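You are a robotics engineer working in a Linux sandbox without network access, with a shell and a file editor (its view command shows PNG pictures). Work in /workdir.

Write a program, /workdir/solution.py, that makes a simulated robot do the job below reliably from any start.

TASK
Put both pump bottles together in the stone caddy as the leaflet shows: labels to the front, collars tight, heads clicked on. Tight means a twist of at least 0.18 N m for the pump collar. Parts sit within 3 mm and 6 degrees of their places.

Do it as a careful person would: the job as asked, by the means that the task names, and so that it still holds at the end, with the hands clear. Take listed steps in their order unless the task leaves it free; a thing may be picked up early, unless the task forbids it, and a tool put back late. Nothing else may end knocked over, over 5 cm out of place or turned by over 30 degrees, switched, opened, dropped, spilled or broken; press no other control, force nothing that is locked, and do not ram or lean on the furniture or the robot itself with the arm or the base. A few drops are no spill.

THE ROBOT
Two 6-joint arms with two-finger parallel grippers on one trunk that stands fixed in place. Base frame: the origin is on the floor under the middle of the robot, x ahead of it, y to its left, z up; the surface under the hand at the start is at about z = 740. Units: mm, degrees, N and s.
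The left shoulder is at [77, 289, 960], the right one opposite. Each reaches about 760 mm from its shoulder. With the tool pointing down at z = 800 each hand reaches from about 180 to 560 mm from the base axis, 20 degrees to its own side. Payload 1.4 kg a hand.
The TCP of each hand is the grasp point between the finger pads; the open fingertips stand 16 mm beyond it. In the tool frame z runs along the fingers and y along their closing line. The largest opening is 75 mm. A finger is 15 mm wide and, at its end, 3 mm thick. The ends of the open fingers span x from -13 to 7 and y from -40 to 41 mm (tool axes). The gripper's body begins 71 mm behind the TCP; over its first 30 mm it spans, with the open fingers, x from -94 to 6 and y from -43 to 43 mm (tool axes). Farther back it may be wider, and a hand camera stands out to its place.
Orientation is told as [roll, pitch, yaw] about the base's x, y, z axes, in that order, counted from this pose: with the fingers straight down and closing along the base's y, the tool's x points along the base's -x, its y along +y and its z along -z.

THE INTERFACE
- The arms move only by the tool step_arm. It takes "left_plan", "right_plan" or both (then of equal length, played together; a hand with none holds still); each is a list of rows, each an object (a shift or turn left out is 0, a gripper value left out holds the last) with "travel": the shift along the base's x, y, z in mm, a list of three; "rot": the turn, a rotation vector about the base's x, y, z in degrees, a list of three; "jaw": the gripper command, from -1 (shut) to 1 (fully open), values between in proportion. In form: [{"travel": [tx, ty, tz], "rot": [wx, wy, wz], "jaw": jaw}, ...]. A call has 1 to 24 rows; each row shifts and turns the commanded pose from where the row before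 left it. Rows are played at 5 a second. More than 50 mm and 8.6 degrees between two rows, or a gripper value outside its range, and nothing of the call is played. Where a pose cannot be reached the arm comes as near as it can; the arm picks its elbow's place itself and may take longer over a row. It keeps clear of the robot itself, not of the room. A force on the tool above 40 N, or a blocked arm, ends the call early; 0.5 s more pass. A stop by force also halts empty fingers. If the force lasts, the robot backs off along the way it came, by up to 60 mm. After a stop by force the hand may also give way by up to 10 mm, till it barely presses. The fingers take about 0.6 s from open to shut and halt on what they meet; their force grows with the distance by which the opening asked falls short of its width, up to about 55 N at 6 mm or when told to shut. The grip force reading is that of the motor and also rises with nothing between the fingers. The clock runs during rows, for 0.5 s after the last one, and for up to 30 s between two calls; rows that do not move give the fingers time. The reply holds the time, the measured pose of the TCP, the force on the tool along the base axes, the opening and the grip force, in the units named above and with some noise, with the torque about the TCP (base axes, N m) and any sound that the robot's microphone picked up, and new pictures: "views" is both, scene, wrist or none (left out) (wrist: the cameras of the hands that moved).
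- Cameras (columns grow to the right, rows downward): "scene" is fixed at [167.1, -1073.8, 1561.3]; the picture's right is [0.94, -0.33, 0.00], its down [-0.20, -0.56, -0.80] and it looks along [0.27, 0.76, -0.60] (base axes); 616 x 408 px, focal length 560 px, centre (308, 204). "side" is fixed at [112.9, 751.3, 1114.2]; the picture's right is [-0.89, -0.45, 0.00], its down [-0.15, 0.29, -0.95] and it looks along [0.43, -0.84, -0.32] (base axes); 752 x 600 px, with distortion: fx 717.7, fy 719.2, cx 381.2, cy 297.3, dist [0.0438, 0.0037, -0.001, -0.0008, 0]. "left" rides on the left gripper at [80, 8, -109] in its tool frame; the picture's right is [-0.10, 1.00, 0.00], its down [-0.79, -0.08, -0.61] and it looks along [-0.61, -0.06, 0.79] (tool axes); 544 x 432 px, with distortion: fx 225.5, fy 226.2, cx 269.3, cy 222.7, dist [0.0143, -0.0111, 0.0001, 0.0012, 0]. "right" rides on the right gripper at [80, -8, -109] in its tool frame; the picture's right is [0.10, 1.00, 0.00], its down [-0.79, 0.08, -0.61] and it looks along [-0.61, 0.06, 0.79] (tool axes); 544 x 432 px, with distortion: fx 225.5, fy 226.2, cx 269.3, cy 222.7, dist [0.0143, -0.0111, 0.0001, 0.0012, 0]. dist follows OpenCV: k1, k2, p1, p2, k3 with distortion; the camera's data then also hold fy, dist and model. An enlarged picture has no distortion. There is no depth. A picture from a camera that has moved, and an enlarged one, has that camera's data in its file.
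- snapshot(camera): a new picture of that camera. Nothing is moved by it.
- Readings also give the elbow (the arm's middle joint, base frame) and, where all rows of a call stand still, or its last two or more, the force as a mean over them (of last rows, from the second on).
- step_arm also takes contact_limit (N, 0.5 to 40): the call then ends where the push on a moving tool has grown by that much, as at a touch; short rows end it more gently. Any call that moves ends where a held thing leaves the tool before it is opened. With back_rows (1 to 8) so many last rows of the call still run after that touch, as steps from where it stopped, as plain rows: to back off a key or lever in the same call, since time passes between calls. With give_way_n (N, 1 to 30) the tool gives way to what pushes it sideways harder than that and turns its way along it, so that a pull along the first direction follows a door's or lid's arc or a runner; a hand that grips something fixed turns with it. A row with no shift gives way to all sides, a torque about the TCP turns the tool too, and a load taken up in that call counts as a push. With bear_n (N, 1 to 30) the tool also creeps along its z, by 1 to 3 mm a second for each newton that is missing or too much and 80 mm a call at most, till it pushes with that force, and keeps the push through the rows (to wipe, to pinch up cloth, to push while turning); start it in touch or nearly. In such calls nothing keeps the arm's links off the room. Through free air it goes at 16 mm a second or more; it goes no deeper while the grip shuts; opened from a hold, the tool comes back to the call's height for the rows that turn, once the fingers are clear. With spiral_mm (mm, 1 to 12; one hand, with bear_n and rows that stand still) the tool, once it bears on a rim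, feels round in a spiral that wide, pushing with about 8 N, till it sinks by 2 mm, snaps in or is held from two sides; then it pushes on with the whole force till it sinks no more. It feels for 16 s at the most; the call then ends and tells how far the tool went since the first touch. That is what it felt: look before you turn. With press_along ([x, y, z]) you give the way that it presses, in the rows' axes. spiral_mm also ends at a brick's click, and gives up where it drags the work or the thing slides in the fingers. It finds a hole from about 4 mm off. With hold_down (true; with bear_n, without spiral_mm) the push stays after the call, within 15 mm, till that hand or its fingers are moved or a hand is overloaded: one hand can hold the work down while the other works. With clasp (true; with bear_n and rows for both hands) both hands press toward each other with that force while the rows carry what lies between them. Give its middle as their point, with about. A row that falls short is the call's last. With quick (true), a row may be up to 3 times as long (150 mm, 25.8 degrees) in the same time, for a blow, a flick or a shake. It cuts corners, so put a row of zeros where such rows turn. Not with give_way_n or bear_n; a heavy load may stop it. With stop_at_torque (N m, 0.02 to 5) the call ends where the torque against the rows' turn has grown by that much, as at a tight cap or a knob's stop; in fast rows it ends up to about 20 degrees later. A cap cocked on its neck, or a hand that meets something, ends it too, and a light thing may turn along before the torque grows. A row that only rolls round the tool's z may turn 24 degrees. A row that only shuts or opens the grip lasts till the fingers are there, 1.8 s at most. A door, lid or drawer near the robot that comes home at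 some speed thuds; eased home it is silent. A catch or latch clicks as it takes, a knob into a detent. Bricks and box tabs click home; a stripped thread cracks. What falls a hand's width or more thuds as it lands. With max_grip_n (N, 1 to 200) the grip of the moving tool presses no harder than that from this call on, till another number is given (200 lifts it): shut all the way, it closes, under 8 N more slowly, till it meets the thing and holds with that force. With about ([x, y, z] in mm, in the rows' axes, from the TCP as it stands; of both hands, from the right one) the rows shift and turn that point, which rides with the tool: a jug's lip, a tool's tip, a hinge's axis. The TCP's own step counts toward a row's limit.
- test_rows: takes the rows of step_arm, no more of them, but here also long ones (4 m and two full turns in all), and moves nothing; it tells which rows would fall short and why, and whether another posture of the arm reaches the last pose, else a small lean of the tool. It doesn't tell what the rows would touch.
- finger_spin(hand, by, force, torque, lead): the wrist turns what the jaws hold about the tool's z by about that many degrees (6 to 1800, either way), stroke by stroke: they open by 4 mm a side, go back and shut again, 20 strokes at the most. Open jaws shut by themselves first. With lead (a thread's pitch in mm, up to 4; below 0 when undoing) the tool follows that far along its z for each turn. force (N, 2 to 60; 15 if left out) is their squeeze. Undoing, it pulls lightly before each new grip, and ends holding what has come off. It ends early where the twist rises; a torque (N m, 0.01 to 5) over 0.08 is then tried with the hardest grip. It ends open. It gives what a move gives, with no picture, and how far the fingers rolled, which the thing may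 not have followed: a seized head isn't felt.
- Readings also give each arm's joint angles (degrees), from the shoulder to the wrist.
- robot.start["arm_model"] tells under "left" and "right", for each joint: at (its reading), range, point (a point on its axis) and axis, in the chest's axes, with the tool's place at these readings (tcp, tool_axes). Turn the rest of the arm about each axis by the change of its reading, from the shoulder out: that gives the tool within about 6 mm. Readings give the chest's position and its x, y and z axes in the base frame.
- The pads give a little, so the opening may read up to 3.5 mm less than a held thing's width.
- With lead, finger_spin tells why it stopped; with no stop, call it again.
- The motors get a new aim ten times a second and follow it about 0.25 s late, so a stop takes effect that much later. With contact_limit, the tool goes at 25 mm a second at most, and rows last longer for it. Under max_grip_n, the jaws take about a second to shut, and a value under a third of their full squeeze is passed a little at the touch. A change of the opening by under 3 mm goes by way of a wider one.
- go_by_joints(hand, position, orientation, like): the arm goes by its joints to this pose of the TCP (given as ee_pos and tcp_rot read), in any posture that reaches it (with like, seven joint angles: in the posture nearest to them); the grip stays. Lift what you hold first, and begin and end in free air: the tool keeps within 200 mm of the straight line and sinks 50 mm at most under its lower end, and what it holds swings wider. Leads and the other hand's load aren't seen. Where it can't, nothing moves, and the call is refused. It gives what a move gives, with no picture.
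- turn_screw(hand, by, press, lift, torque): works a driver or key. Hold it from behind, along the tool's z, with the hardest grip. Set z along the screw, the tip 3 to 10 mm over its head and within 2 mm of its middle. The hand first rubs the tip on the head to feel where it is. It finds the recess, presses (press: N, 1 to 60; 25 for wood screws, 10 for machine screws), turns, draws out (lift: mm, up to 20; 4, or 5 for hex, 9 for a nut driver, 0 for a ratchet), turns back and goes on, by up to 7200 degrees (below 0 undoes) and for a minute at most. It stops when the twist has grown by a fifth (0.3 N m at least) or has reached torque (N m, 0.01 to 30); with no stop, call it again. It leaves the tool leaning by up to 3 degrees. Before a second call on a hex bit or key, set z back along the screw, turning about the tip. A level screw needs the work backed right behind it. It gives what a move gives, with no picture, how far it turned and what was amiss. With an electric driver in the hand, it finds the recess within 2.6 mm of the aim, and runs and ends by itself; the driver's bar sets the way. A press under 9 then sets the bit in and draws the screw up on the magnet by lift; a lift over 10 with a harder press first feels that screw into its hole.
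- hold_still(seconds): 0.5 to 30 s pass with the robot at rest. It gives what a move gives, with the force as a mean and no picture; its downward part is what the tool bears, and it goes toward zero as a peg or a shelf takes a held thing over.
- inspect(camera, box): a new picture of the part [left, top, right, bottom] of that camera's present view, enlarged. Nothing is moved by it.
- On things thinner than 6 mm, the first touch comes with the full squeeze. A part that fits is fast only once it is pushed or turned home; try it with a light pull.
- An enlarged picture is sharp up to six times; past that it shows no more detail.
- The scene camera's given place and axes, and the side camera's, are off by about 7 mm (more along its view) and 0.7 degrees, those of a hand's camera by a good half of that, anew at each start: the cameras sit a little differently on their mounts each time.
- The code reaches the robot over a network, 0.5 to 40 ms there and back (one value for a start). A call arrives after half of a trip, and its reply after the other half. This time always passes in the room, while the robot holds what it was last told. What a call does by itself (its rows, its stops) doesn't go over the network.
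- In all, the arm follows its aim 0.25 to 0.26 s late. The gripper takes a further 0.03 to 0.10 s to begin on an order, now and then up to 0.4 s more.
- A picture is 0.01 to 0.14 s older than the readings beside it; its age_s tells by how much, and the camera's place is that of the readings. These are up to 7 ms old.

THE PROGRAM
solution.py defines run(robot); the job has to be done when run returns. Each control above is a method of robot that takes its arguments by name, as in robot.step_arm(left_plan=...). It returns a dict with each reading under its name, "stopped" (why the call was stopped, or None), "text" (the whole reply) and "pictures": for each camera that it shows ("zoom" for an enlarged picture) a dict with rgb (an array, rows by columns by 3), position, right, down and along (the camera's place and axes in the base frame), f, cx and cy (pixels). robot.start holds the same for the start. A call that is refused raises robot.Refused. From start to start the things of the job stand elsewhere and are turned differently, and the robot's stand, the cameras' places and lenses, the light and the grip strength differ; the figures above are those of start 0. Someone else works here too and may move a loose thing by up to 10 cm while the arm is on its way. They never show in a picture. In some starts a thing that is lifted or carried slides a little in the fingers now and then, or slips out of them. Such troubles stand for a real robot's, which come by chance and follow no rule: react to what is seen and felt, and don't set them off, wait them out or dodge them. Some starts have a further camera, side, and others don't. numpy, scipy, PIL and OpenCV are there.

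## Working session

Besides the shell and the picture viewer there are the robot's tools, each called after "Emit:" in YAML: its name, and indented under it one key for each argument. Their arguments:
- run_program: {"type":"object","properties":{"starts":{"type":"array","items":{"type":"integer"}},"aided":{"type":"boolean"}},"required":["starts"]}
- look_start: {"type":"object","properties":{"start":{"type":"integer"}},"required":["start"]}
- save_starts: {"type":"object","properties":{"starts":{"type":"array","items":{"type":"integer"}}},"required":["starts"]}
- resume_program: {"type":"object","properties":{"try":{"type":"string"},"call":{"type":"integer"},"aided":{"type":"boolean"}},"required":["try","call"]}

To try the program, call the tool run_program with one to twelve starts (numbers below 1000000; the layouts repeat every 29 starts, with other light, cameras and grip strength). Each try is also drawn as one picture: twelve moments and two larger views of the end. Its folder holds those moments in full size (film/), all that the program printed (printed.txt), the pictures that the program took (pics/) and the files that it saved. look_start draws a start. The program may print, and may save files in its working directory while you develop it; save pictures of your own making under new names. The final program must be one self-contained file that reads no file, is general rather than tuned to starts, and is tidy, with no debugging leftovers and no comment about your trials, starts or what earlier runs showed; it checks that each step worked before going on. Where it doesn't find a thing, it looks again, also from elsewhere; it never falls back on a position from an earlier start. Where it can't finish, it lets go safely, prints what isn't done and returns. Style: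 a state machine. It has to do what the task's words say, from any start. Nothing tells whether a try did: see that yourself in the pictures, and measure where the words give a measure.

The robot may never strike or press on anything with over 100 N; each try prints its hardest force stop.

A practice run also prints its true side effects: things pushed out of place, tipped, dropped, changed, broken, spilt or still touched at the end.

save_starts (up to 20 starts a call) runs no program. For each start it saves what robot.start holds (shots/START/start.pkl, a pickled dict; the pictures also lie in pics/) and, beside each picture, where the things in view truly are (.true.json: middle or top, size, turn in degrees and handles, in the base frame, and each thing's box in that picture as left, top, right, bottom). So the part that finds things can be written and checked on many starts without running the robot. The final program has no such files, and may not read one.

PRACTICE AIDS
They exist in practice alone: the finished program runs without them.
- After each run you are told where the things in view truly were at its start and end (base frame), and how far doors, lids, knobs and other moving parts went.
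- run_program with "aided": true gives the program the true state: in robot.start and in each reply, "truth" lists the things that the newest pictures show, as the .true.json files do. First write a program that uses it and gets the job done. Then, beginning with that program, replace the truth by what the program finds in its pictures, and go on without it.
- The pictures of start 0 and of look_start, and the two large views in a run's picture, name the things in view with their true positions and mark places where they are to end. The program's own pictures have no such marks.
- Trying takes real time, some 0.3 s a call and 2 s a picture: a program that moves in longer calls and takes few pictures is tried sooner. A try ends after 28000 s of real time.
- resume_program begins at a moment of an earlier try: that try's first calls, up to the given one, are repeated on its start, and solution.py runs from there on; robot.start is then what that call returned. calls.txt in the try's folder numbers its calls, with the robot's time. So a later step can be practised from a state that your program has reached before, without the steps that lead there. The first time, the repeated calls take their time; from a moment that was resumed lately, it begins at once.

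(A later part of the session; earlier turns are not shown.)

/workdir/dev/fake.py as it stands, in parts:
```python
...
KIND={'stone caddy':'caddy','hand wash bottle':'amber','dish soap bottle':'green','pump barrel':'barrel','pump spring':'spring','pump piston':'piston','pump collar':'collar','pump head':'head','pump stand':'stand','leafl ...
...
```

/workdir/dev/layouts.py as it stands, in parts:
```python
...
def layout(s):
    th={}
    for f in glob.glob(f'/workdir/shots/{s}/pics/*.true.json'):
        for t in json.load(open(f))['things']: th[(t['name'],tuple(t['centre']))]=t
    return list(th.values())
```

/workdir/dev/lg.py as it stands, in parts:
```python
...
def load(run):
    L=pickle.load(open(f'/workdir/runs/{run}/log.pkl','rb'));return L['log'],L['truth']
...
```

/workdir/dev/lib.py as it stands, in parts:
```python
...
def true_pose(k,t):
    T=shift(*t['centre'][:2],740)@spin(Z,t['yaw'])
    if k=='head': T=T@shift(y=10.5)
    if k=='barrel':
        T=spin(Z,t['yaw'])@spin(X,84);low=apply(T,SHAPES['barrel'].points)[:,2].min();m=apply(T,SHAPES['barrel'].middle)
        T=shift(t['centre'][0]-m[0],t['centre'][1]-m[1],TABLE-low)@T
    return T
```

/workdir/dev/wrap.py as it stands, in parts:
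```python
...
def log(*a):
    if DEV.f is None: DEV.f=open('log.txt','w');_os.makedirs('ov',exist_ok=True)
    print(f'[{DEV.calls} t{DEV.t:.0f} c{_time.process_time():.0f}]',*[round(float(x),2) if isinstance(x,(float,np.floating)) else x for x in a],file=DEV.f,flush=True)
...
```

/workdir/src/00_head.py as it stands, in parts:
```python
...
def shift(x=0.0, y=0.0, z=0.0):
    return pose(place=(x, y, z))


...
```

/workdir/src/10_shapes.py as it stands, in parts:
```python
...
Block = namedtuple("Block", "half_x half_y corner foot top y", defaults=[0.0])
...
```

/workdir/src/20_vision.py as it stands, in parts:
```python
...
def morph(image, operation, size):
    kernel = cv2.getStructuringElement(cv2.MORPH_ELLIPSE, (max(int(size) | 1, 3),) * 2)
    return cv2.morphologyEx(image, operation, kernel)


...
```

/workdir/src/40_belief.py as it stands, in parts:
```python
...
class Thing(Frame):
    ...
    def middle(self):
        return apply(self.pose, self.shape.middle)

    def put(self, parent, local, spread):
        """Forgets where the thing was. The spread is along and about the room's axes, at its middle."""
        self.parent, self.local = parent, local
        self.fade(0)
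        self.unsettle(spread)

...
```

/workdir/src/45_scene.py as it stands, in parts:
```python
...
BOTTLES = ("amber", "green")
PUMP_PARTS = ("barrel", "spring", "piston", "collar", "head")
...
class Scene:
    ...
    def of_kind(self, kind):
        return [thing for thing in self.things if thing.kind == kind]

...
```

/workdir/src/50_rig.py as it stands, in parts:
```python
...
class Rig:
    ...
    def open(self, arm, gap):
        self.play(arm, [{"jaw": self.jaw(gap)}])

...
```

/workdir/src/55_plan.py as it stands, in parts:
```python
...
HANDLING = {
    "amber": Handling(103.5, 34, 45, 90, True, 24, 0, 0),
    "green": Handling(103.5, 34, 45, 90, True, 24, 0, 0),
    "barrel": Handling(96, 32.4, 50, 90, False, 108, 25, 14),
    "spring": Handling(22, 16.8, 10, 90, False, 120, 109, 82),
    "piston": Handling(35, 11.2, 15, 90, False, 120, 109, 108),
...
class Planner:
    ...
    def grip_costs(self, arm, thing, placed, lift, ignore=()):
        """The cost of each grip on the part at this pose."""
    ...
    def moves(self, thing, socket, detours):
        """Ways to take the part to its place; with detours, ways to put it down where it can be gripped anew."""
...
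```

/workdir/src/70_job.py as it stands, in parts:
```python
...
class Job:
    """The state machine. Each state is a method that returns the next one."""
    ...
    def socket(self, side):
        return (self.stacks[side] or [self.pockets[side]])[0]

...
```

View /workdir/tmp/a.png

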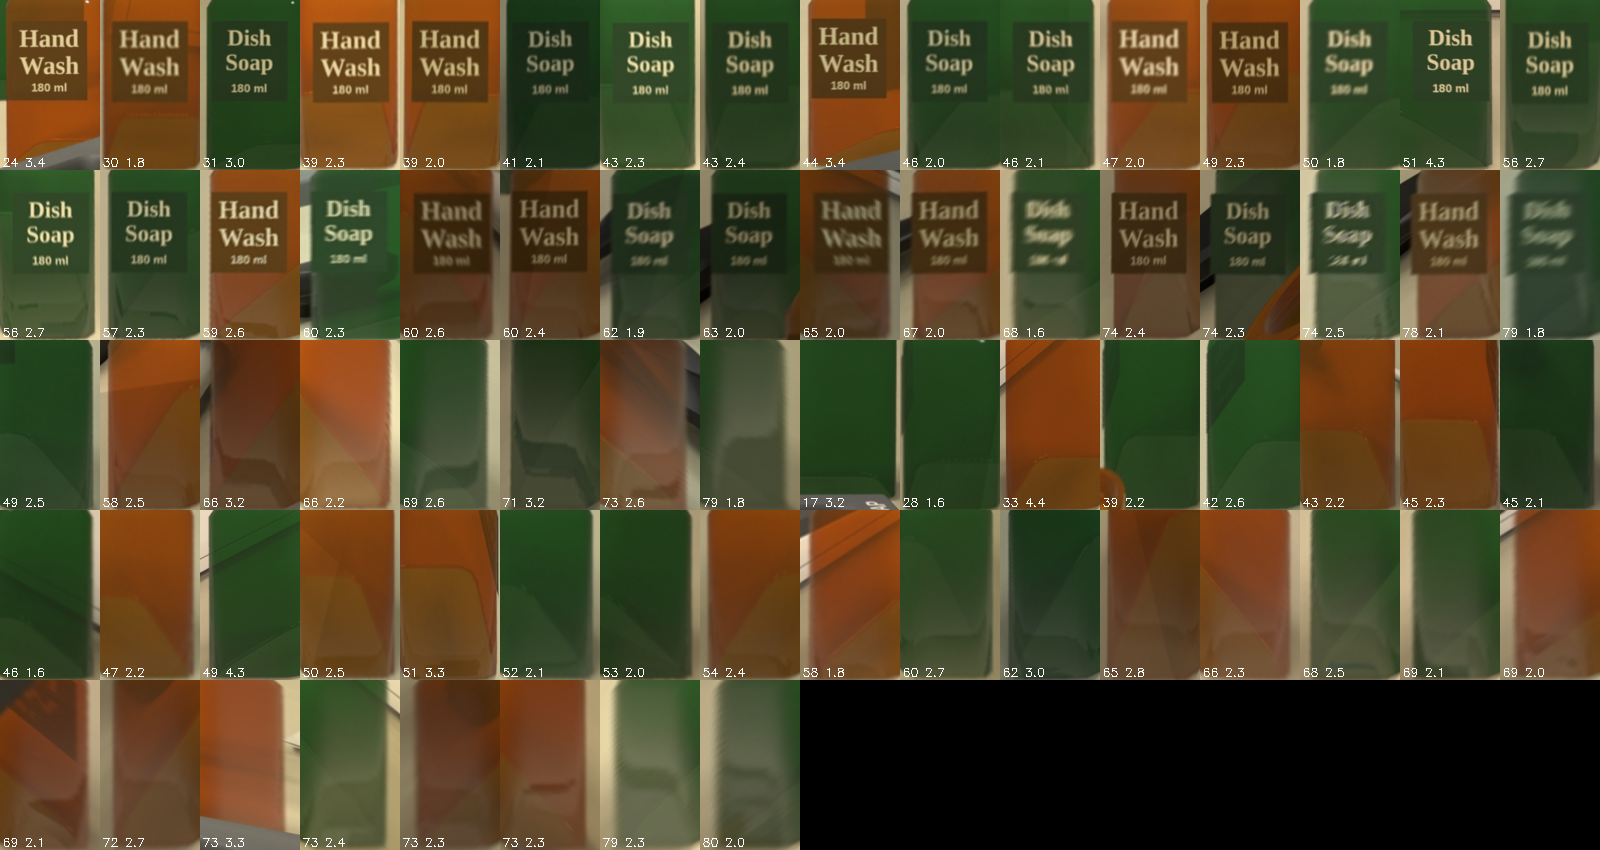

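```bash
cd /workdir && cat > tmp/t.py <<'EOF'
from dev.lib import *
import pickle
from dev.mont import mont
o=pickle.load(open('tmp/faces.pkl','rb'))
for kinds in (('amber','green'),('caddy',)):
  for th in (.1,.15):
    R={0:[],1:[]}
    for x in o:
        if x['kind'] not in kinds or x['ang']>75: continue
        g=morph(np.log(x['im'].mean(2)+12),cv2.MORPH_TOPHAT,11);v=cv2.resize(x['vis'].astype(np.uint8),g.shape[::-1],interpolation=0)>0
        for sl in ([np.s_[28:78,26:74]] if x['kind']!='caddy' else [np.s_[12:28,30:140],np.s_[12:28,240:350]]):
            if v[sl].mean()>.7: R[x['turn']==0].append((g[sl][v[sl]]>th).mean())
    print(kinds,th,len(R[1]),np.sort(R[1])[:8],len(R[0]),np.sort(R[0])[-8:])
EOF
python tmp/t.py
```

```text
('amber', 'green') 0.1 80 [0.4  0.4  0.4  0.41 0.45 0.47 0.48 0.48] 99 [0.   0.   0.   0.   0.   0.   0.01 0.02]
('amber', 'green') 0.15 80 [0.3  0.31 0.31 0.38 0.41 0.42 0.42 0.42] 99 [0.   0.   0.   0.   0.   0.   0.   0.01]
('caddy',) 0.1 138 [0.   0.   0.   0.   0.02 0.09 0.22 0.35] 136 [0. 0. 0. 0. 0. 0. 0. 0.]
('caddy',) 0.15 138 [0.   0.   0.   0.   0.01 0.07 0.2  0.31] 136 [0. 0. 0. 0. 0. 0. 0. 0.]
```

```bash
cd /workdir && export OMP_NUM_THREADS=1 OPENBLAS_NUM_THREADS=1 && cat > tmp/t3.py <<'EOF'
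from dev.lib import *
from dev.fake import KIND
from dev.layouts import layout
import pickle,sys,time
class R: pass
for n in map(int,sys.argv[1:]):
    r=R();r.start=pickle.load(open(f'shots/{n}/start.pkl','rb'));job=Job(r);sc=job.scene;sc.barriers.append((np.eye(4),[Block(160,500,0,0,850)]))
    for t in layout(n):
        k=KIND[t['name']]
        if k=='leaflet': continue
        th=[x for x in sc.of_kind(k) if not x.known][0];th.put(None,true_pose(k,t),(1,1,.2,.2,.2,1));th.known=True
    s='';t0=time.process_time()
    for level in range(6):
        for side in BOTTLES:
            kind=((side,)+PUMP_PARTS)[level];c=[t for t in sc.of_kind(kind) if t.known and t.parent is None]
            if not c: continue
            th=c[0];so=job.socket(side);m=min(job.planner.moves(th,so.pose,False),key=lambda m:m.cost,default=None)
            if not m or m.cost>6: m=min(job.planner.moves(th,so.pose,True),key=lambda m:m.cost,default=None)
            s+=f' {kind[:2]}:'+(f"{m.cost:.0f}{m.arm.name[0]}{'' if m.final else '*'}" if m else f'NONE{th.middle[:2].round()}pick{min(job.planner.grip_costs(a,th,th.pose,40).min() for a in sc.arms):.0f}')
            th.put(so,shift(z=HANDLING[kind].seat),np.zeros(6));job.stacks[side].append(th)
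    print(n,s,f'{time.process_time()-t0:.0f}s',flush=True)
EOF
python tmp/t3.py $(seq 0 9) > tmp/o1 & python tmp/t3.py $(seq 10 19) > tmp/o2; wait; cat tmp/o1 tmp/o2
```

```text
0  am:2l gr:2l ba:2r ba:3r sp:2r sp:2r pi:3l pi:3r co:3r co:3r he:2l he:2l 1s
1  am:2r gr:3r ba:NONE[ 714. -546.]pickinf ba:2r sp:2r sp:2r pi:2r pi:3r co:3r co:3r he:2r he:6l* 3s
2  am:2l gr:2l ba:6r* ba:2r sp:2r sp:4l pi:3r pi:3r co:3l co:3r he:2l he:2l 2s
3  am:2l gr:2l ba:NONE[ 704. -369.]pickinf ba:3r sp:2r sp:2r pi:3r pi:2r co:3r co:3r he:2r he:2r 2s
4  am:2l gr:6l* ba:6r ba:6r* sp:2l sp:2l pi:3r pi:3l co:3l co:3l he:6l* he:9l* 5s
5  am:2r gr:6l* ba:6r* ba:6r* sp:2r sp:NONE[ 662. -137.]pickinf pi:3r pi:3r co:3r co:3r he:2r he:6l* 8s
6  am:2r gr:2l ba:NONE[ 791. -299.]pickinf ba:4r sp:2r sp:2r pi:2r pi:3r co:3r co:3l he:5l he:2l 2s
7  am:6r* gr:6l* ba:NONE[ 711. -344.]pickinf ba:7r* sp:2r sp:2r pi:2r pi:4r co:3r co:3r he:6r* he:6l* 8s
8  am:2l gr:2l ba:4r ba:2r sp:2r sp:2r pi:3r pi:2r co:3r co:3l he:2r he:2l 1s
9  am:2l gr:2l ba:4r ba:3r sp:2r sp:4r pi:3r pi:2r co:3r co:3r he:2l he:6l* 1s
10  am:2l gr:6l* ba:3r ba:3r sp:NONE[ 704. -122.]pickinf sp:2r pi:3l pi:3l co:3l co:3r he:2l he:6l* 5s
11  am:2l gr:2r ba:4r ba:7r* sp:2r sp:2r pi:2r pi:2r co:2r co:2r he:2l he:6r* 3s
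12  am:2r gr:2l ba:3r ba:5r sp:2r sp:2r pi:2r pi:3r co:3r co:3r he:2r he:6l* 1s
13  am:2l gr:2l ba:5l ba:4r sp:2r sp:2r pi:2r pi:2l co:3l co:2l he:3l he:2l 1s
14  am:5r gr:2l ba:2r ba:4r sp:2r sp:2r pi:2r pi:2r co:3r co:3r he:6l* he:6r* 2s
15  am:5r gr:2r ba:NONE[ 770. -445.]pickinf ba:4r sp:2r sp:2r pi:NONE[ 764. -292.]pickinf pi:3r co:3r co:3r he:2r he:6l* 5s
16  am:2l gr:2l ba:NONE[ 664. -385.]pickinf ba:6r* sp:2r sp:2l pi:2r pi:2r co:3r co:3r he:3l he:2l 4s
17  am:2l gr:2l ba:NONE[640.  56.]pickinf ba:3r sp:2r sp:2r pi:3r pi:3r co:3l co:3l he:2l he:2l 2s
18  am:3l gr:2l ba:6r* ba:2r sp:2l sp:5r pi:3r pi:3r co:3l co:3r he:4l he:5l 2s
19  am:6r gr:3r ba:7r* ba:3r sp:2r sp:2r pi:2r pi:3r co:2r co:2r he:2r he:2r 2s
```

```bash
cd /workdir; ls; wc -l src/*.py dev/*.py; cat src/00_head.py src/10_shapes.py
```

```text
dev
exp
old
pics
runs
shots
solution.py
src
start0
tmp
  111 src/00_head.py
  169 src/10_shapes.py
  186 src/20_vision.py
   88 src/30_arm.py
  205 src/40_belief.py
   83 src/45_scene.py
  181 src/50_rig.py
  149 src/55_plan.py
  123 src/70_job.py
   27 dev/aid.py
    6 dev/build.py
   25 dev/errs.py
   17 dev/fake.py
    6 dev/layouts.py
    8 dev/lg.py
   10 dev/lib.py
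   17 dev/mont.py
   22 dev/params.py
   81 dev/shapefit.py
   23 dev/state.py
    9 dev/sub.py
   38 dev/t.py
   29 dev/t1.py
   16 dev/trace.py
   61 dev/truecam.py
   40 dev/truecam2.py
   46 dev/wrap.py
 1776 total
"""Assembles the two pump bottles in the stone caddy, step by step as the leaflet shows.

The outlines of the things are fitted to enlarged pictures. A Kalman filter gathers these fits
into one belief about the things, the cameras and the errors of both arms; all moves are planned
in that belief. The job itself is the state machine at the end of the file.

Units are mm, degrees, N and s. A pose is a 4x4 matrix in the robot's base frame.
"""
import copy
import functools
import itertools
import math
from collections import Counter, namedtuple

import cv2
import numpy as np
from scipy.sparse.csgraph import dijkstra
from scipy.spatial import ConvexHull
from scipy.spatial.transform import Rotation

cv2.setNumThreads(1)

# ---------------------------------------------------------------------------- geometry

X, Y, Z = range(3)
UP = np.array([0.0, 0.0, 1.0])
DEG = math.pi / 180
TABLE = 740.0
norm = np.linalg.norm


def unit(v):
    v = np.asarray(v, float)
    return v / np.maximum(norm(v, axis=-1, keepdims=True), 1e-12)


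def pose(turn=np.eye(3), place=(0, 0, 0)):
    matrix = np.eye(4)
    matrix[:3, :3] = turn[:3, :3]
    matrix[:3, 3] = place
    return matrix


def shift(x=0.0, y=0.0, z=0.0):
    return pose(place=(x, y, z))


def spin(axis, degrees):
    """The turn about a coordinate axis, for one angle or an array of them."""
    a, b = (axis + 1) % 3, (axis + 2) % 3
    matrix = np.zeros(np.shape(degrees) + (4, 4)) + np.eye(4)
    matrix[..., a, a] = matrix[..., b, b] = np.cos(np.radians(degrees))
    matrix[..., b, a] = np.sin(np.radians(degrees))
    matrix[..., a, b] = -matrix[..., b, a]
    return matrix


def rot(vector):
    return cv2.Rodrigues(np.asarray(vector, float) * DEG)[0]


def rotvec(matrix):
    return Rotation.from_matrix(matrix[..., :3, :3]).as_rotvec(degrees=True)


def inv(matrix):
    return np.linalg.inv(matrix)


def apply(matrix, points):
    """Points moved by one pose, or by each of an array of poses."""
    place = matrix[:3, 3] if matrix.ndim == 2 else matrix[..., None, :3, 3]
    return np.asarray(points, float) @ matrix[..., :3, :3].swapaxes(-1, -2) + place


def screw(step):
    """The pose of a six-vector of shift and rotation vector."""
    return pose(rot(step[3:]), step[:3])


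def unscrew(matrix):
    return np.r_[matrix[:3, 3], rotvec(matrix)]


def carried(local):
    """Takes a small step of a frame to the step of a frame that rides on it at the given pose."""
    back = local[:3, :3].T
    x, y, z = local[:3, 3] * DEG
    matrix = np.zeros((6, 6))
    matrix[:3, :3] = matrix[3:, 3:] = back
    matrix[:3, 3:] = back @ [[0, z, -y], [-z, 0, x], [y, -x, 0]]
    return matrix


def angle(a, b):
    return np.degrees(np.arccos(np.clip((unit(a) * unit(b)).sum(-1), -1, 1)))


def swing(a, b):
    """The shortest rotation that takes direction a to direction b."""
    return rot(unit(np.cross(a, b)) * angle(a, b))


def wrap(degrees):
    return (degrees + 180) % 360 - 180


def heading(vector):
    return math.degrees(math.atan2(vector[1], vector[0]))


# ---------------------------------------------------------------------------- shapes


class Solid:
    """A convex piece of a thing."""

    def __init__(self, points):
        self.points = np.asarray(points, float)
        hull = ConvexHull(self.points)
        self.planes = hull.equations[np.unique(hull.equations.round(4), axis=0, return_index=True)[1]]
        self.middle = self.points.mean(0)
        self.radius = norm(self.points - self.middle, axis=1).max()
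        face, corner = np.nonzero(hull.neighbors > np.arange(hull.nsimplex)[:, None])
        sides = hull.equations[np.c_[face, hull.neighbors[face, corner]]]
        ends = np.c_[hull.simplices[face, (corner + 1) % 3], hull.simplices[face, (corner + 2) % 3]]
        bent = (sides[:, 0, :3] * sides[:, 1, :3]).sum(1) < 0.99999
        self.edges, self.sides = self.points[ends[bent]], sides[bent]

    def hides(self, eye, points, grow):
        """Which points lie in or behind this piece, seen from the eye."""
        rays = points - eye
        result = np.zeros(len(points), bool)
        reach = np.clip(rays @ (self.middle - eye) / (rays * rays).sum(1), 0, 1)
        near = norm(eye + reach[:, None] * rays - self.middle, axis=1) < self.radius + abs(grow)
        if near.any():
            height = self.planes[:, :3] @ eye + self.planes[:, 3] - grow
            slope = rays[near] @ self.planes[:, :3].T + 1e-12
            crossing = -height / slope
            enter = np.where(slope < 0, crossing, 0).max(1)
            leave = np.where(slope > 0, crossing, 1).min(1)
            result[near] = np.maximum(enter, 0) < np.minimum(leave, 1)
        return result

    def outline(self, eye):
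        """The edges of the silhouette, each running so that edge x ray points outwards."""
        edges = self.edges[(self.sides @ np.r_[eye, 1] > 0).sum(1) == 1]
        a, b = edges[:, 0], edges[:, 1]
        inward = (np.cross(b - a, a - eye) * (a - self.middle)).sum(1) < 0
        edges[inward] = edges[inward, ::-1]
        return edges


class Shape:
    """Convex pieces, lines on their faces, and the change of colour that sets the whole off.

    rough is how far the true outline may stray from this one, and either how much an edge counts whose
    colours change the other way. A coiled shape is seen by its texture.
    """

    def __init__(self, pieces, tint, marks=(), rough=0.15, either=0.2, coiled=False):
        self.solids = [Solid(piece) for piece in pieces]
        self.tint, self.rough, self.either, self.coiled = np.array(tint, np.float32), rough, either, coiled
        self.marks = [np.stack([loop, np.roll(loop, 1, 0)], 1) for loop in marks]
        self.points = np.vstack(pieces)
        self.middle = (self.points.min(0) + self.points.max(0)) / 2
        self.radius = norm(self.points - self.middle, axis=1).max()

    def hides(self, eye, points, grow=-0.05):
        return np.any([solid.hides(eye, points, grow) for solid in self.solids], axis=0)

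    def contour(self, eye, count):
        """Points spread evenly over the edges that the eye sees, their tangents, and which are outermost."""
        edges = np.vstack([solid.outline(eye) for solid in self.solids] + self.marks)
        a, b = edges[:, 0], edges[:, 1]
        length = norm(unit(a - eye) - unit(b - eye), axis=1) + 1e-12
        at = (np.arange(count) + 0.5) / count * length.sum()
        edge = np.searchsorted(length.cumsum(), at)
        points = b[edge] + (a - b)[edge] * ((length.cumsum()[edge] - at) / length[edge])[:, None]
        tangents = unit(b - a)[edge]
        beyond = points + 0.8 * unit(np.cross(tangents, points - eye))
        outer = ~self.hides(eye, eye + 3 * (beyond - eye))
        seen = ~self.hides(eye, points) & (outer | bool(self.marks))
        return points[seen], tangents[seen], outer[seen]


def ring(radius, z, count=40):
    turn = np.arange(count) * 2 * math.pi / count
    return np.c_[radius * np.cos(turn), radius * np.sin(turn), np.full(count, float(z))]


def lathe(*profile):
    return np.vstack([ring(radius, z) for radius, z in profile])


def oblong(half_x, half_y, corner, z, x=0.0, y=0.0):
    """A level rectangle with rounded corners."""
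    points = []
    for quarter, (sx, sy) in enumerate(((1, 1), (-1, 1), (-1, -1), (1, -1))):
        for turn in np.radians([0, 45, 90]) + quarter * math.pi / 2:
            points.append([x + sx * (half_x - corner) + corner * math.cos(turn),
                           y + sy * (half_y - corner) + corner * math.sin(turn), z])
    return np.array(points)


def box(xs, ys, zs):
    return np.array(list(itertools.product(xs, ys, zs)), float)


def spout(*sections):
    """Upright sections (y, half width, half height, middle height) along the y axis."""
    return np.vstack([oblong(wide, high, 0.55 * high, y, y=z)[:, [0, 2, 1]] for y, wide, high, z in sections])


def bottle_shape(tint):
    body = np.vstack([oblong(25, 25, 6.8, 0), oblong(25, 25, 6.8, 81), ring(16.6, 94.7)])
    return Shape([body, lathe((16.6, 93.7), (17, 99.3), (16.55, 108))], tint, [ring(13.6, 108)], rough=0.25, either=0.5)


def finger_pieces(side, gap):
    """One finger as its own hand's camera sees it, in the tool frame."""
    sections = [box(xs, side * (gap / 2 + np.array(ys)), [z]) for z, xs, ys in (
        (16, (-5, 4), (0, 2.2)), (14, (-7.5, 6), (0, 2.7)), (-11.9, (-31, 6), (0.8, 7)), (-53, (-68, 6), (3, 23.7)))]
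    return [np.vstack(sections[:3]), np.vstack(sections[2:])]


DARK = (-0.45, -0.45, -0.1)
POCKET_X = {"amber": -52.0, "green": 52.0}
FINGER_SHAPES = {side: Shape(finger_pieces(side, 0), DARK) for side in (-1, 1)}
GRIPPER_SHAPE = Shape([box((-94, 6), (-60, 60), (-92, -53)), box((-74, -14), (-30, 30), (-190, -90))], DARK)
SHAPES = {
    "caddy": Shape([np.vstack([oblong(100 - bevel, 47.9 - bevel, 2.5, z)
                               for bevel, z in ((1, 3.8), (0, 4.8), (0, 31), (1, 32))])], DARK, rough=0.3),
    "stand": Shape([box((-70, 70), (-35, 35), (0, 76))], (0.6, -0.4, -0.8),
                   [ring(13.8, 76) + [x, 0, 0] for x in (-35, 35)], rough=0.5),
    "amber": bottle_shape((0.6, -0.4, -0.6)),
    "green": bottle_shape((-1, 1.2, -0.6)),
    "barrel": Shape([lathe((2.05, 0), (2.85, 0.8), (2.85, 57)), lathe((3.8, 56.2), (13.05, 64.1), (13.05, 95)),
                     lathe((16.2, 94), (16.2, 97)), lathe((13.2, 96), (13.2, 106))], (-1.2, -1.2, 2.8),
                    [ring(10.2, 106), ring(13.2, 106), ring(16.2, 94), ring(16.2, 97)], either=0.8),
    "spring": Shape([lathe((7.8, 0), (8.3, 0.7), (8.3, 25.3), (7.8, 26))], (0.4, 0.4, 0.4), rough=0.4, coiled=True),
    "piston": Shape([lathe((9.67, 0), (9.67, 2.2)), lathe((8.8, 1), (8.8, 9)), lathe((8.8, 7), (9.65, 8.5), (9.65, 9.5)),
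                     lathe((5.6, 8.5), (5.6, 47), (4.7, 48))], (-0.7, 0, 0.7), [ring(3, 48)]),
    "collar": Shape([lathe((20.5, 0), (20.7, 18.3), (17.45, 21.5)), lathe((17.07, 20.5), (17.07, 27.2), (14.84, 29.3))],
                    DARK, [ring(6.1, 29.3)], rough=0.2),
    "head": Shape([lathe((10.73, 0), (10.73, 9.4)), lathe((13.67, 8.4), (17, 12.84), (17, 21.5), (14.04, 25)),
                   spout((-12, 10.6, 4.8, 18.6), (-27.8, 7.8, 3.2, 20), (-38, 4.8, 3.25, 18.2))],
                  DARK, [ring(14.04, 25)], rough=0.25),
}

# For keeping clear, a thing is a few blocks with rounded corners along its own z axis.
Block = namedtuple("Block", "half_x half_y corner foot top y", defaults=[0.0])


def post(radius, foot, top):
    return Block(radius, radius, radius, foot, top)


def block_distance(points, block):
    dx = abs(points[..., 0]) - block.half_x + block.corner
    dy = abs(points[..., 1] - block.y) - block.half_y + block.corner
    flat = np.hypot(np.maximum(dx, 0), np.maximum(dy, 0)) + np.minimum(np.maximum(dx, dy), 0) - block.corner
    high = abs(points[..., 2] - (block.foot + block.top) / 2) - (block.top - block.foot) / 2
    return np.hypot(np.maximum(flat, 0), np.maximum(high, 0)) + np.minimum(np.maximum(flat, high), 0)


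BOTTLE_BLOCKS = [Block(25, 25, 7, 0, 88), post(17, 88, 108)]
BLOCKS = {
    "caddy": [Block(100, 48, 2, 0, 32)],
    "stand": [Block(70, 35, 0, 0, 76)],
    "amber": BOTTLE_BLOCKS,
    "green": BOTTLE_BLOCKS,
    "barrel": [post(3, 0, 60), post(13.2, 60, 106), post(16.2, 94, 97)],
    "spring": [post(8.4, 0, 26)],
    "piston": [post(9.7, 0, 10), post(5.6, 10, 48)],
    "collar": [post(20.7, 0, 29.3)],
    "head": [post(17, 0, 25), Block(8, 13, 4, 14, 24, -25)],
}
```

```bash
cd /workdir; cat src/20_vision.py src/30_arm.py
```

```text
# ---------------------------------------------------------------------------- pictures

PIXEL_CENTRE = 0.5
BLACK_LEVEL = 12.0
CONTOUR_POINTS = 260
INDEPENDENT_POINTS = 30


def camera_pose(data):
    return pose(Rotation.from_matrix(np.c_[data["right"], data["down"], data["along"]]).as_matrix(), data["position"])


def morph(image, operation, size):
    kernel = cv2.getStructuringElement(cv2.MORPH_ELLIPSE, (max(int(size) | 1, 3),) * 2)
    return cv2.morphologyEx(image, operation, kernel)


class Picture:
    """An undistorted picture, with the camera that took it."""

    def __init__(self, camera, data):
        self.camera, self.rgb = camera, np.ascontiguousarray(data["rgb"], np.uint8)
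        self.f, self.centre = data["f"], np.array([data["cx"], data["cy"]]) - PIXEL_CENTRE
        self.size = np.array(self.rgb.shape[1::-1])
        if data.get("dist") is not None:
            given = np.array([[self.f, 0, self.centre[0]], [0, data["fy"], self.centre[1]], [0, 0, 1]])
            ideal = given.copy()
            ideal[1, 1] = self.f
            maps = cv2.initUndistortRectifyMap(given, np.asarray(data["dist"], float), None, ideal,
                                               self.rgb.shape[1::-1], cv2.CV_32FC1)
            self.rgb = cv2.remap(self.rgb, *maps, cv2.INTER_CUBIC, borderMode=cv2.BORDER_REPLICATE)
        self.smooth = cv2.GaussianBlur(self.rgb.astype(np.float32), (0, 0), 0.7)

    def pixels(self, local):
        return self.f * local[..., :2] / np.maximum(local[..., 2:], 1) + self.centre

    def project(self, points):
        return self.pixels(apply(inv(self.camera.pose), points))

    def on_level(self, pixels, z):
        """Where the rays through these pixels meet the level plane at height z."""
        eye = self.camera.pose
        flat = (np.asarray(pixels, float) - self.centre) / self.f
        rays = unit(np.concatenate([flat, np.ones_like(flat[..., :1])], -1)) @ eye[:3, :3].T
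        return eye[:3, 3] + rays * (z - eye[2, 3]) / np.minimum(rays[..., 2:], -0.02)

    def holds(self, pixels, border=3):
        return ((pixels > border) & (pixels < self.size - 1 - border)).all(-1)

    def sample(self, pixels):
        pixels = pixels.astype(np.float32)
        return cv2.remap(self.smooth, pixels[..., 0], pixels[..., 1], cv2.INTER_LINEAR,
                         borderMode=cv2.BORDER_REPLICATE)

    def showing(self, image):
        other = copy.copy(self)
        other.smooth = image
        return other

    def coils(self, scale):
        """The same view, bright where wires lie side by side; scale is in pixels per mm."""
        shrink = min(1.0, 3.5 / scale)
        grey = cv2.resize(self.smooth.mean(2), None, fx=shrink, fy=shrink, interpolation=cv2.INTER_AREA)
        bright, dark = (morph(grey, way, 2 + 2 * scale * shrink) for way in (cv2.MORPH_CLOSE, cv2.MORPH_OPEN))
        wires = np.clip((bright - dark) / (bright + 3 * BLACK_LEVEL) - 0.06, 0, 0.15) * 1000
        filled = cv2.GaussianBlur(morph(wires, cv2.MORPH_CLOSE, 5.5 * scale * shrink), (0, 0), 0.8)
        return self.showing(cv2.merge([cv2.resize(filled, self.rgb.shape[1::-1], interpolation=cv2.INTER_CUBIC)
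                                       .clip(0)] * 3))


class Trace:
    """The contour of a shape, placed in a camera's frame, as it should appear in a picture."""

    def __init__(self, picture, shape, placed, hidden, count):
        points, tangents, outer = shape.contour(inv(placed)[:3, 3], count)
        local = apply(placed, points)
        pixels = picture.pixels(local)
        seen = picture.holds(pixels) & (local[:, 2] > 20)
        seen[seen] = ~hidden(local[seen])
        self.share = seen[outer].sum() / max(outer.sum(), 1)
        self.picture, self.shape = picture, shape
        self.pixels, self.outer = pixels[seen], outer[seen]
        planes = np.cross(tangents[seen] @ placed[:3, :3].T, local[seen])
        planes /= np.maximum(norm(planes[:, :2], axis=1, keepdims=True), 1e-9)
        self.normals = planes[:, :2]
        pull = planes * picture.f / local[seen, 2:] @ placed[:3, :3]
        self.slopes = np.c_[pull, np.cross(points[seen], pull) * DEG]

    def contrast(self, inside, outside):
        """How much the change of colour across the contour looks like this shape's edge."""
        change = 2 * (inside - outside) / (inside + outside + 2 * BLACK_LEVEL)
        size = np.sqrt((change * change) @ np.full(3, 1 / 3, np.float32))
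        return np.where(self.outer[:, None], np.clip(change @ self.shape.tint, self.shape.either * size, 2 * size), size)

    def measure(self, reach):
        """The offset along each normal to the most likely edge, and that edge's contrast."""
        steps = np.arange(-math.ceil(reach) - 2, math.ceil(reach) + 3)
        line = self.pixels[:, None] + steps[:, None] * self.normals[:, None]
        along = self.normals[:, None, ::-1] * [1.3, -1.3]
        colours = sum(self.picture.sample(line + side * along) for side in (-1.5, -0.5, 0.5, 1.5)) / 4
        slope = norm(colours[:, :-2] - colours[:, 2:], axis=2)
        before, here, after = slope[:, :-2], slope[:, 1:-1], slope[:, 2:]
        peak = 0.5 * (before - after) / np.minimum(before - 2 * here + after, -1e-6)
        offsets = steps[2:-2] + np.clip(peak, -0.5, 0.5)
        strength = self.contrast(colours[:, :-4], colours[:, 4:]) * ((here >= before) & (here >= after))
        best = np.argmax(strength / (strength + 0.3) * np.exp(-0.7 * (offsets / reach) ** 2), axis=1)
        index = np.arange(len(best))
        return offsets[index, best], strength[index, best]

    def sweep(self, shifts, stride):
        """How well the contour matches the picture at each of these shifts."""
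        blurred = self.picture.showing(cv2.GaussianBlur(self.picture.smooth, (0, 0), 0.35 * stride))
        sides = [blurred.sample((self.pixels + side * stride * self.normals)[:, None] + shifts) for side in (-0.8, 0.8)]
        strength = self.contrast(*sides)
        return np.average(strength / (strength + 0.2), 0, np.where(self.outer, 1, 0.3))


class Fit:
    """A shape fitted to a picture, from a placement in the camera's frame and its covariance.

    step is the change to that placement and information what the picture tells about it. share is
    the part of the outline that is in view, and match the part of that on which an edge was found.
    """

    def __init__(self, picture, shape, placed, spread, hidden):
        self.shape, self.placed, self.spread, self.hidden = shape, placed, spread, hidden
        self.scale = picture.f / max(apply(placed, shape.middle)[2], 40)
        self.picture = picture.coils(self.scale) if shape.coiled else picture
        self.noise = math.hypot(0.4, shape.rough * self.scale)
        self.step, self.information, self.match, self.share, self.surprise = np.zeros(6), None, 0.0, 0.0, 0.0
        self.count = CONTOUR_POINTS
        self.retrace()
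        self.count = int(CONTOUR_POINTS * np.clip(0.7 * CONTOUR_POINTS / (len(self.trace.outer) + 1), 1, 4))
        if self.retrace():
            last = max(2.0, 2.5 * self.noise)
            first = max(self.search(), 1.5 * last)
            for reach in [first, *np.geomspace(first, last, 2 + int(2.2 * math.log(first / last)))]:
                if not self.retrace():
                    self.match = 0.0
                    return
                self.improve(reach)

    def retrace(self):
        self.trace = Trace(self.picture, self.shape, self.placed @ screw(self.step), self.hidden, self.count)
        self.share = self.trace.share
        return self.trace.outer.sum() >= 15

    def search(self):
        """Slides the contour to its best match; returns how far its points may then still be off."""
        middles = self.picture.pixels(np.array([apply(self.placed @ screw(step), self.shape.middle)
                                                for step in 0.1 * np.eye(7, 6)]))
        drift = 10 * (middles[:6] - middles[6]).T
        across = drift @ self.spread @ drift.T
        gain = self.spread @ drift.T @ inv(across)
        slopes = self.trace.slopes
        stray = math.sqrt(np.mean((slopes @ (self.spread - gain @ drift @ self.spread) * slopes).sum(1)))
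        reach = 3.5 * math.sqrt(np.linalg.eigvalsh(across)[1])
        stride = max(1.5, min(max(stray, self.noise), 2.5 * self.scale), reach / 28)
        steps = np.arange(-math.ceil(reach / stride), math.ceil(reach / stride) + 1) * stride
        shifts = np.stack(np.meshgrid(steps, steps), -1).reshape(-1, 2)
        odds = (shifts @ inv(across) * shifts).sum(1)
        shifts, odds = shifts[odds < 13], odds[odds < 13]
        self.step = gain @ shifts[np.argmax(self.trace.sweep(shifts, stride) * (1 - 0.012 * odds))]
        return min(max(1.5 * stride, 2.5 * stray), 8 * self.scale, 40)

    def improve(self, reach):
        """A robust Gauss-Newton step; the seventh unknown is how much the outline seems swollen."""
        trace = self.trace
        offsets, strength = trace.measure(reach)
        slopes = np.c_[trace.slopes, trace.outer]
        prior = np.zeros((7, 7))
        prior[:6, :6], prior[6, 6] = inv(self.spread), (0.5 * self.noise) ** -2
        trust = strength / (strength + 0.08) * np.where(trace.outer, 1, 0.4)
        trust *= INDEPENDENT_POINTS / math.sqrt(CONTOUR_POINTS * self.count) / max(self.noise, 0.25 * reach) ** 2
        change = np.zeros(7)
        for width in (0.9, 0.6, 0.5):
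            weights = trust / (1 + ((offsets - slopes @ change) / (width * reach)) ** 2) ** 2
            normal = slopes.T @ (slopes * weights[:, None])
            change = np.linalg.solve(normal + prior, slopes.T @ (weights * offsets) - prior[:, :6] @ self.step)
        self.step = self.step + change[:6]
        self.information = normal[:6, :6] - np.outer(normal[6, :6], normal[6, :6]) / (normal[6, 6] + prior[6, 6])
        self.found = (abs(offsets - slopes @ change) < 2 * self.noise) & (strength > 0.05)
        self.match = self.found[trace.outer].mean()
        self.surprise = self.step @ prior[:6, :6] @ self.step


# ---------------------------------------------------------------------------- kinematics

HANDS = ("left", "right")
SIDE = {"left": 1, "right": -1}
SHOULDER = {"left": np.array([60.0, 300.0, 960.0]), "right": np.array([60.0, -300.0, 960.0])}
UPPER_ARM, FOREARM, WRIST, SHOULDER_OFFSET, FOREARM_BEND = 264.0, 252.24, 74.0, 20.0, 13.76
WRIST_TO_TCP = np.array([44.0, 0.0, 166.3])
LOWEST = np.array([-148.0, -88.0, 20.0, -88.0, -88.0, -118.0])
HIGHEST = np.array([148.0, 118.0, 175.0, 88.0, 88.0, 118.0])
TOOL_DOWN = spin(Y, 180)


def links(joints):
    """The poses of upper arm, forearm, wrist and tool, seen from the shoulder, for one posture or many."""
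    upper = spin(Z, joints[..., 0]) @ shift(x=SHOULDER_OFFSET) @ spin(Y, joints[..., 1])
    forearm = upper @ shift(z=UPPER_ARM) @ spin(Y, joints[..., 2] - FOREARM_BEND)
    wrist = forearm @ shift(z=FOREARM) @ spin(Y, joints[..., 3] + FOREARM_BEND)
    tool = wrist @ shift(z=WRIST) @ spin(X, joints[..., 4]) @ spin(Z, joints[..., 5]) @ shift(*WRIST_TO_TCP)
    return upper, forearm, wrist, tool


def forward(joints):
    return links(joints)[-1]


def inverse(tools):
    """Joint angles for tool poses seen from the shoulder. Beyond reach the elbow comes out under its range."""
    turn = tools[..., :3, :3]
    wrist = tools[..., :3, 3] - turn @ WRIST_TO_TCP
    bearing = np.arctan2(wrist[..., 1], wrist[..., 0])
    cos, sin = np.cos(bearing)[..., None], np.sin(bearing)[..., None]
    outward, across = cos * turn[..., 0, :] + sin * turn[..., 1, :], cos * turn[..., 1, :] - sin * turn[..., 0, :]
    pitch = np.arctan2(outward[..., 2], turn[..., 2, 2]) % (2 * math.pi)
    out = np.hypot(wrist[..., 0], wrist[..., 1]) - SHOULDER_OFFSET - WRIST * np.sin(pitch)
    high = wrist[..., 2] - WRIST * np.cos(pitch)
    stretch = (out ** 2 + high ** 2 - UPPER_ARM ** 2 - FOREARM ** 2) / (2 * UPPER_ARM * FOREARM)
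    bend = np.arccos(np.clip(stretch, -1, 1))
    upper = np.arctan2(out, high) - np.arctan2(FOREARM * np.sin(bend), UPPER_ARM + FOREARM * np.cos(bend))
    elbow = bend + FOREARM_BEND * DEG - np.maximum(stretch - 1, 0)
    sideways, roll = -np.arcsin(np.clip(across[..., 2], -1, 1)), np.arctan2(across[..., 0], across[..., 1])
    return np.degrees(np.stack([bearing, upper, elbow, pitch - upper - elbow, sideways, roll], -1))


def leeway(joints):
    """Degrees left to the nearest joint limit; a nearly straight elbow counts by the reach that is left."""
    room = np.minimum(joints - LOWEST, HIGHEST - joints).min(-1)
    bend = np.maximum(joints[..., 2] - FOREARM_BEND, 0)
    return np.minimum(room, 0.0196 * bend ** 2 - 1)


# Sections of a finger: z, x of its sloping edge, thickness. Its straight edge is at FINGER_FRONT.
FINGER = np.array([[16, -6, 2.5], [-12, -31, 6.5], [-27, -45, 13], [-40, -60, 19], [-51, -94, 24], [-68, -94, 24]])
FINGER_FRONT = 6.0
PAD = np.array([-1.5, 0.0, 8.0])
FULL_GAP = 75.0
TIP_BALLS = 14
LINK_BALLS = [np.array([(0, 0, z, 48.0) for z in np.linspace(0, UPPER_ARM, 6)]),
              np.array([(0, 0, z, 45.0) for z in np.linspace(50, FOREARM, 5)]),
              np.array([(50, 0, 0, 45.0), (50, 0, WRIST, 45.0)])]


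@functools.lru_cache
def hand_balls(gap):
    """Balls (x, y, z, radius) in the tool frame that fill the fingers, the gripper and its camera.

    They are the more generous the farther they lie from the pads, where the pose is known best.
    The first TIP_BALLS of them are the fingertips.
    """
    balls = []
    for z in (14.5, 9, 3, -4, -12, -22, -33, -45, -58):
        back, thick = (np.interp(-z, -FINGER[:, 0], FINGER[:, k]) for k in (1, 2))
        count = 2 + int((FINGER_FRONT - back - thick) / max(14, 1.3 * thick))
        for x in np.linspace(back + thick / 2, FINGER_FRONT - thick / 2, count):
            balls += [(x, side * (gap + thick) / 2, z, thick / 2) for side in (-1, 1)]
    balls += [(-88, side * (gap / 2 + y), -58, 8) for side in (-1, 1) for y in (5, 19)]
    balls += [(x, y, -78, 15) for x in (-84, -58, -31, -5) for y in (-32, -11, 11, 32)]
    balls += [(-44, 0, z, 30) for z in (-105, -135, -165)] + [(-83, 0, -98, 18)]
    balls += [(x, 0, -120, 12) for x in (0, 20, 40, 60)] + [(88, y, -120, 19) for y in (-7, 7)]
    balls = np.array(balls, float)
    balls[:, 3] += 0.025 * norm(balls[:, [0, 2]] - PAD[[0, 2]], axis=1)
    return balls


def place_balls(poses, balls):
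    places = apply(poses, balls[:, :3])
    return np.concatenate([places, np.broadcast_to(balls[:, 3:], places.shape[:-1] + (1,))], -1)
```

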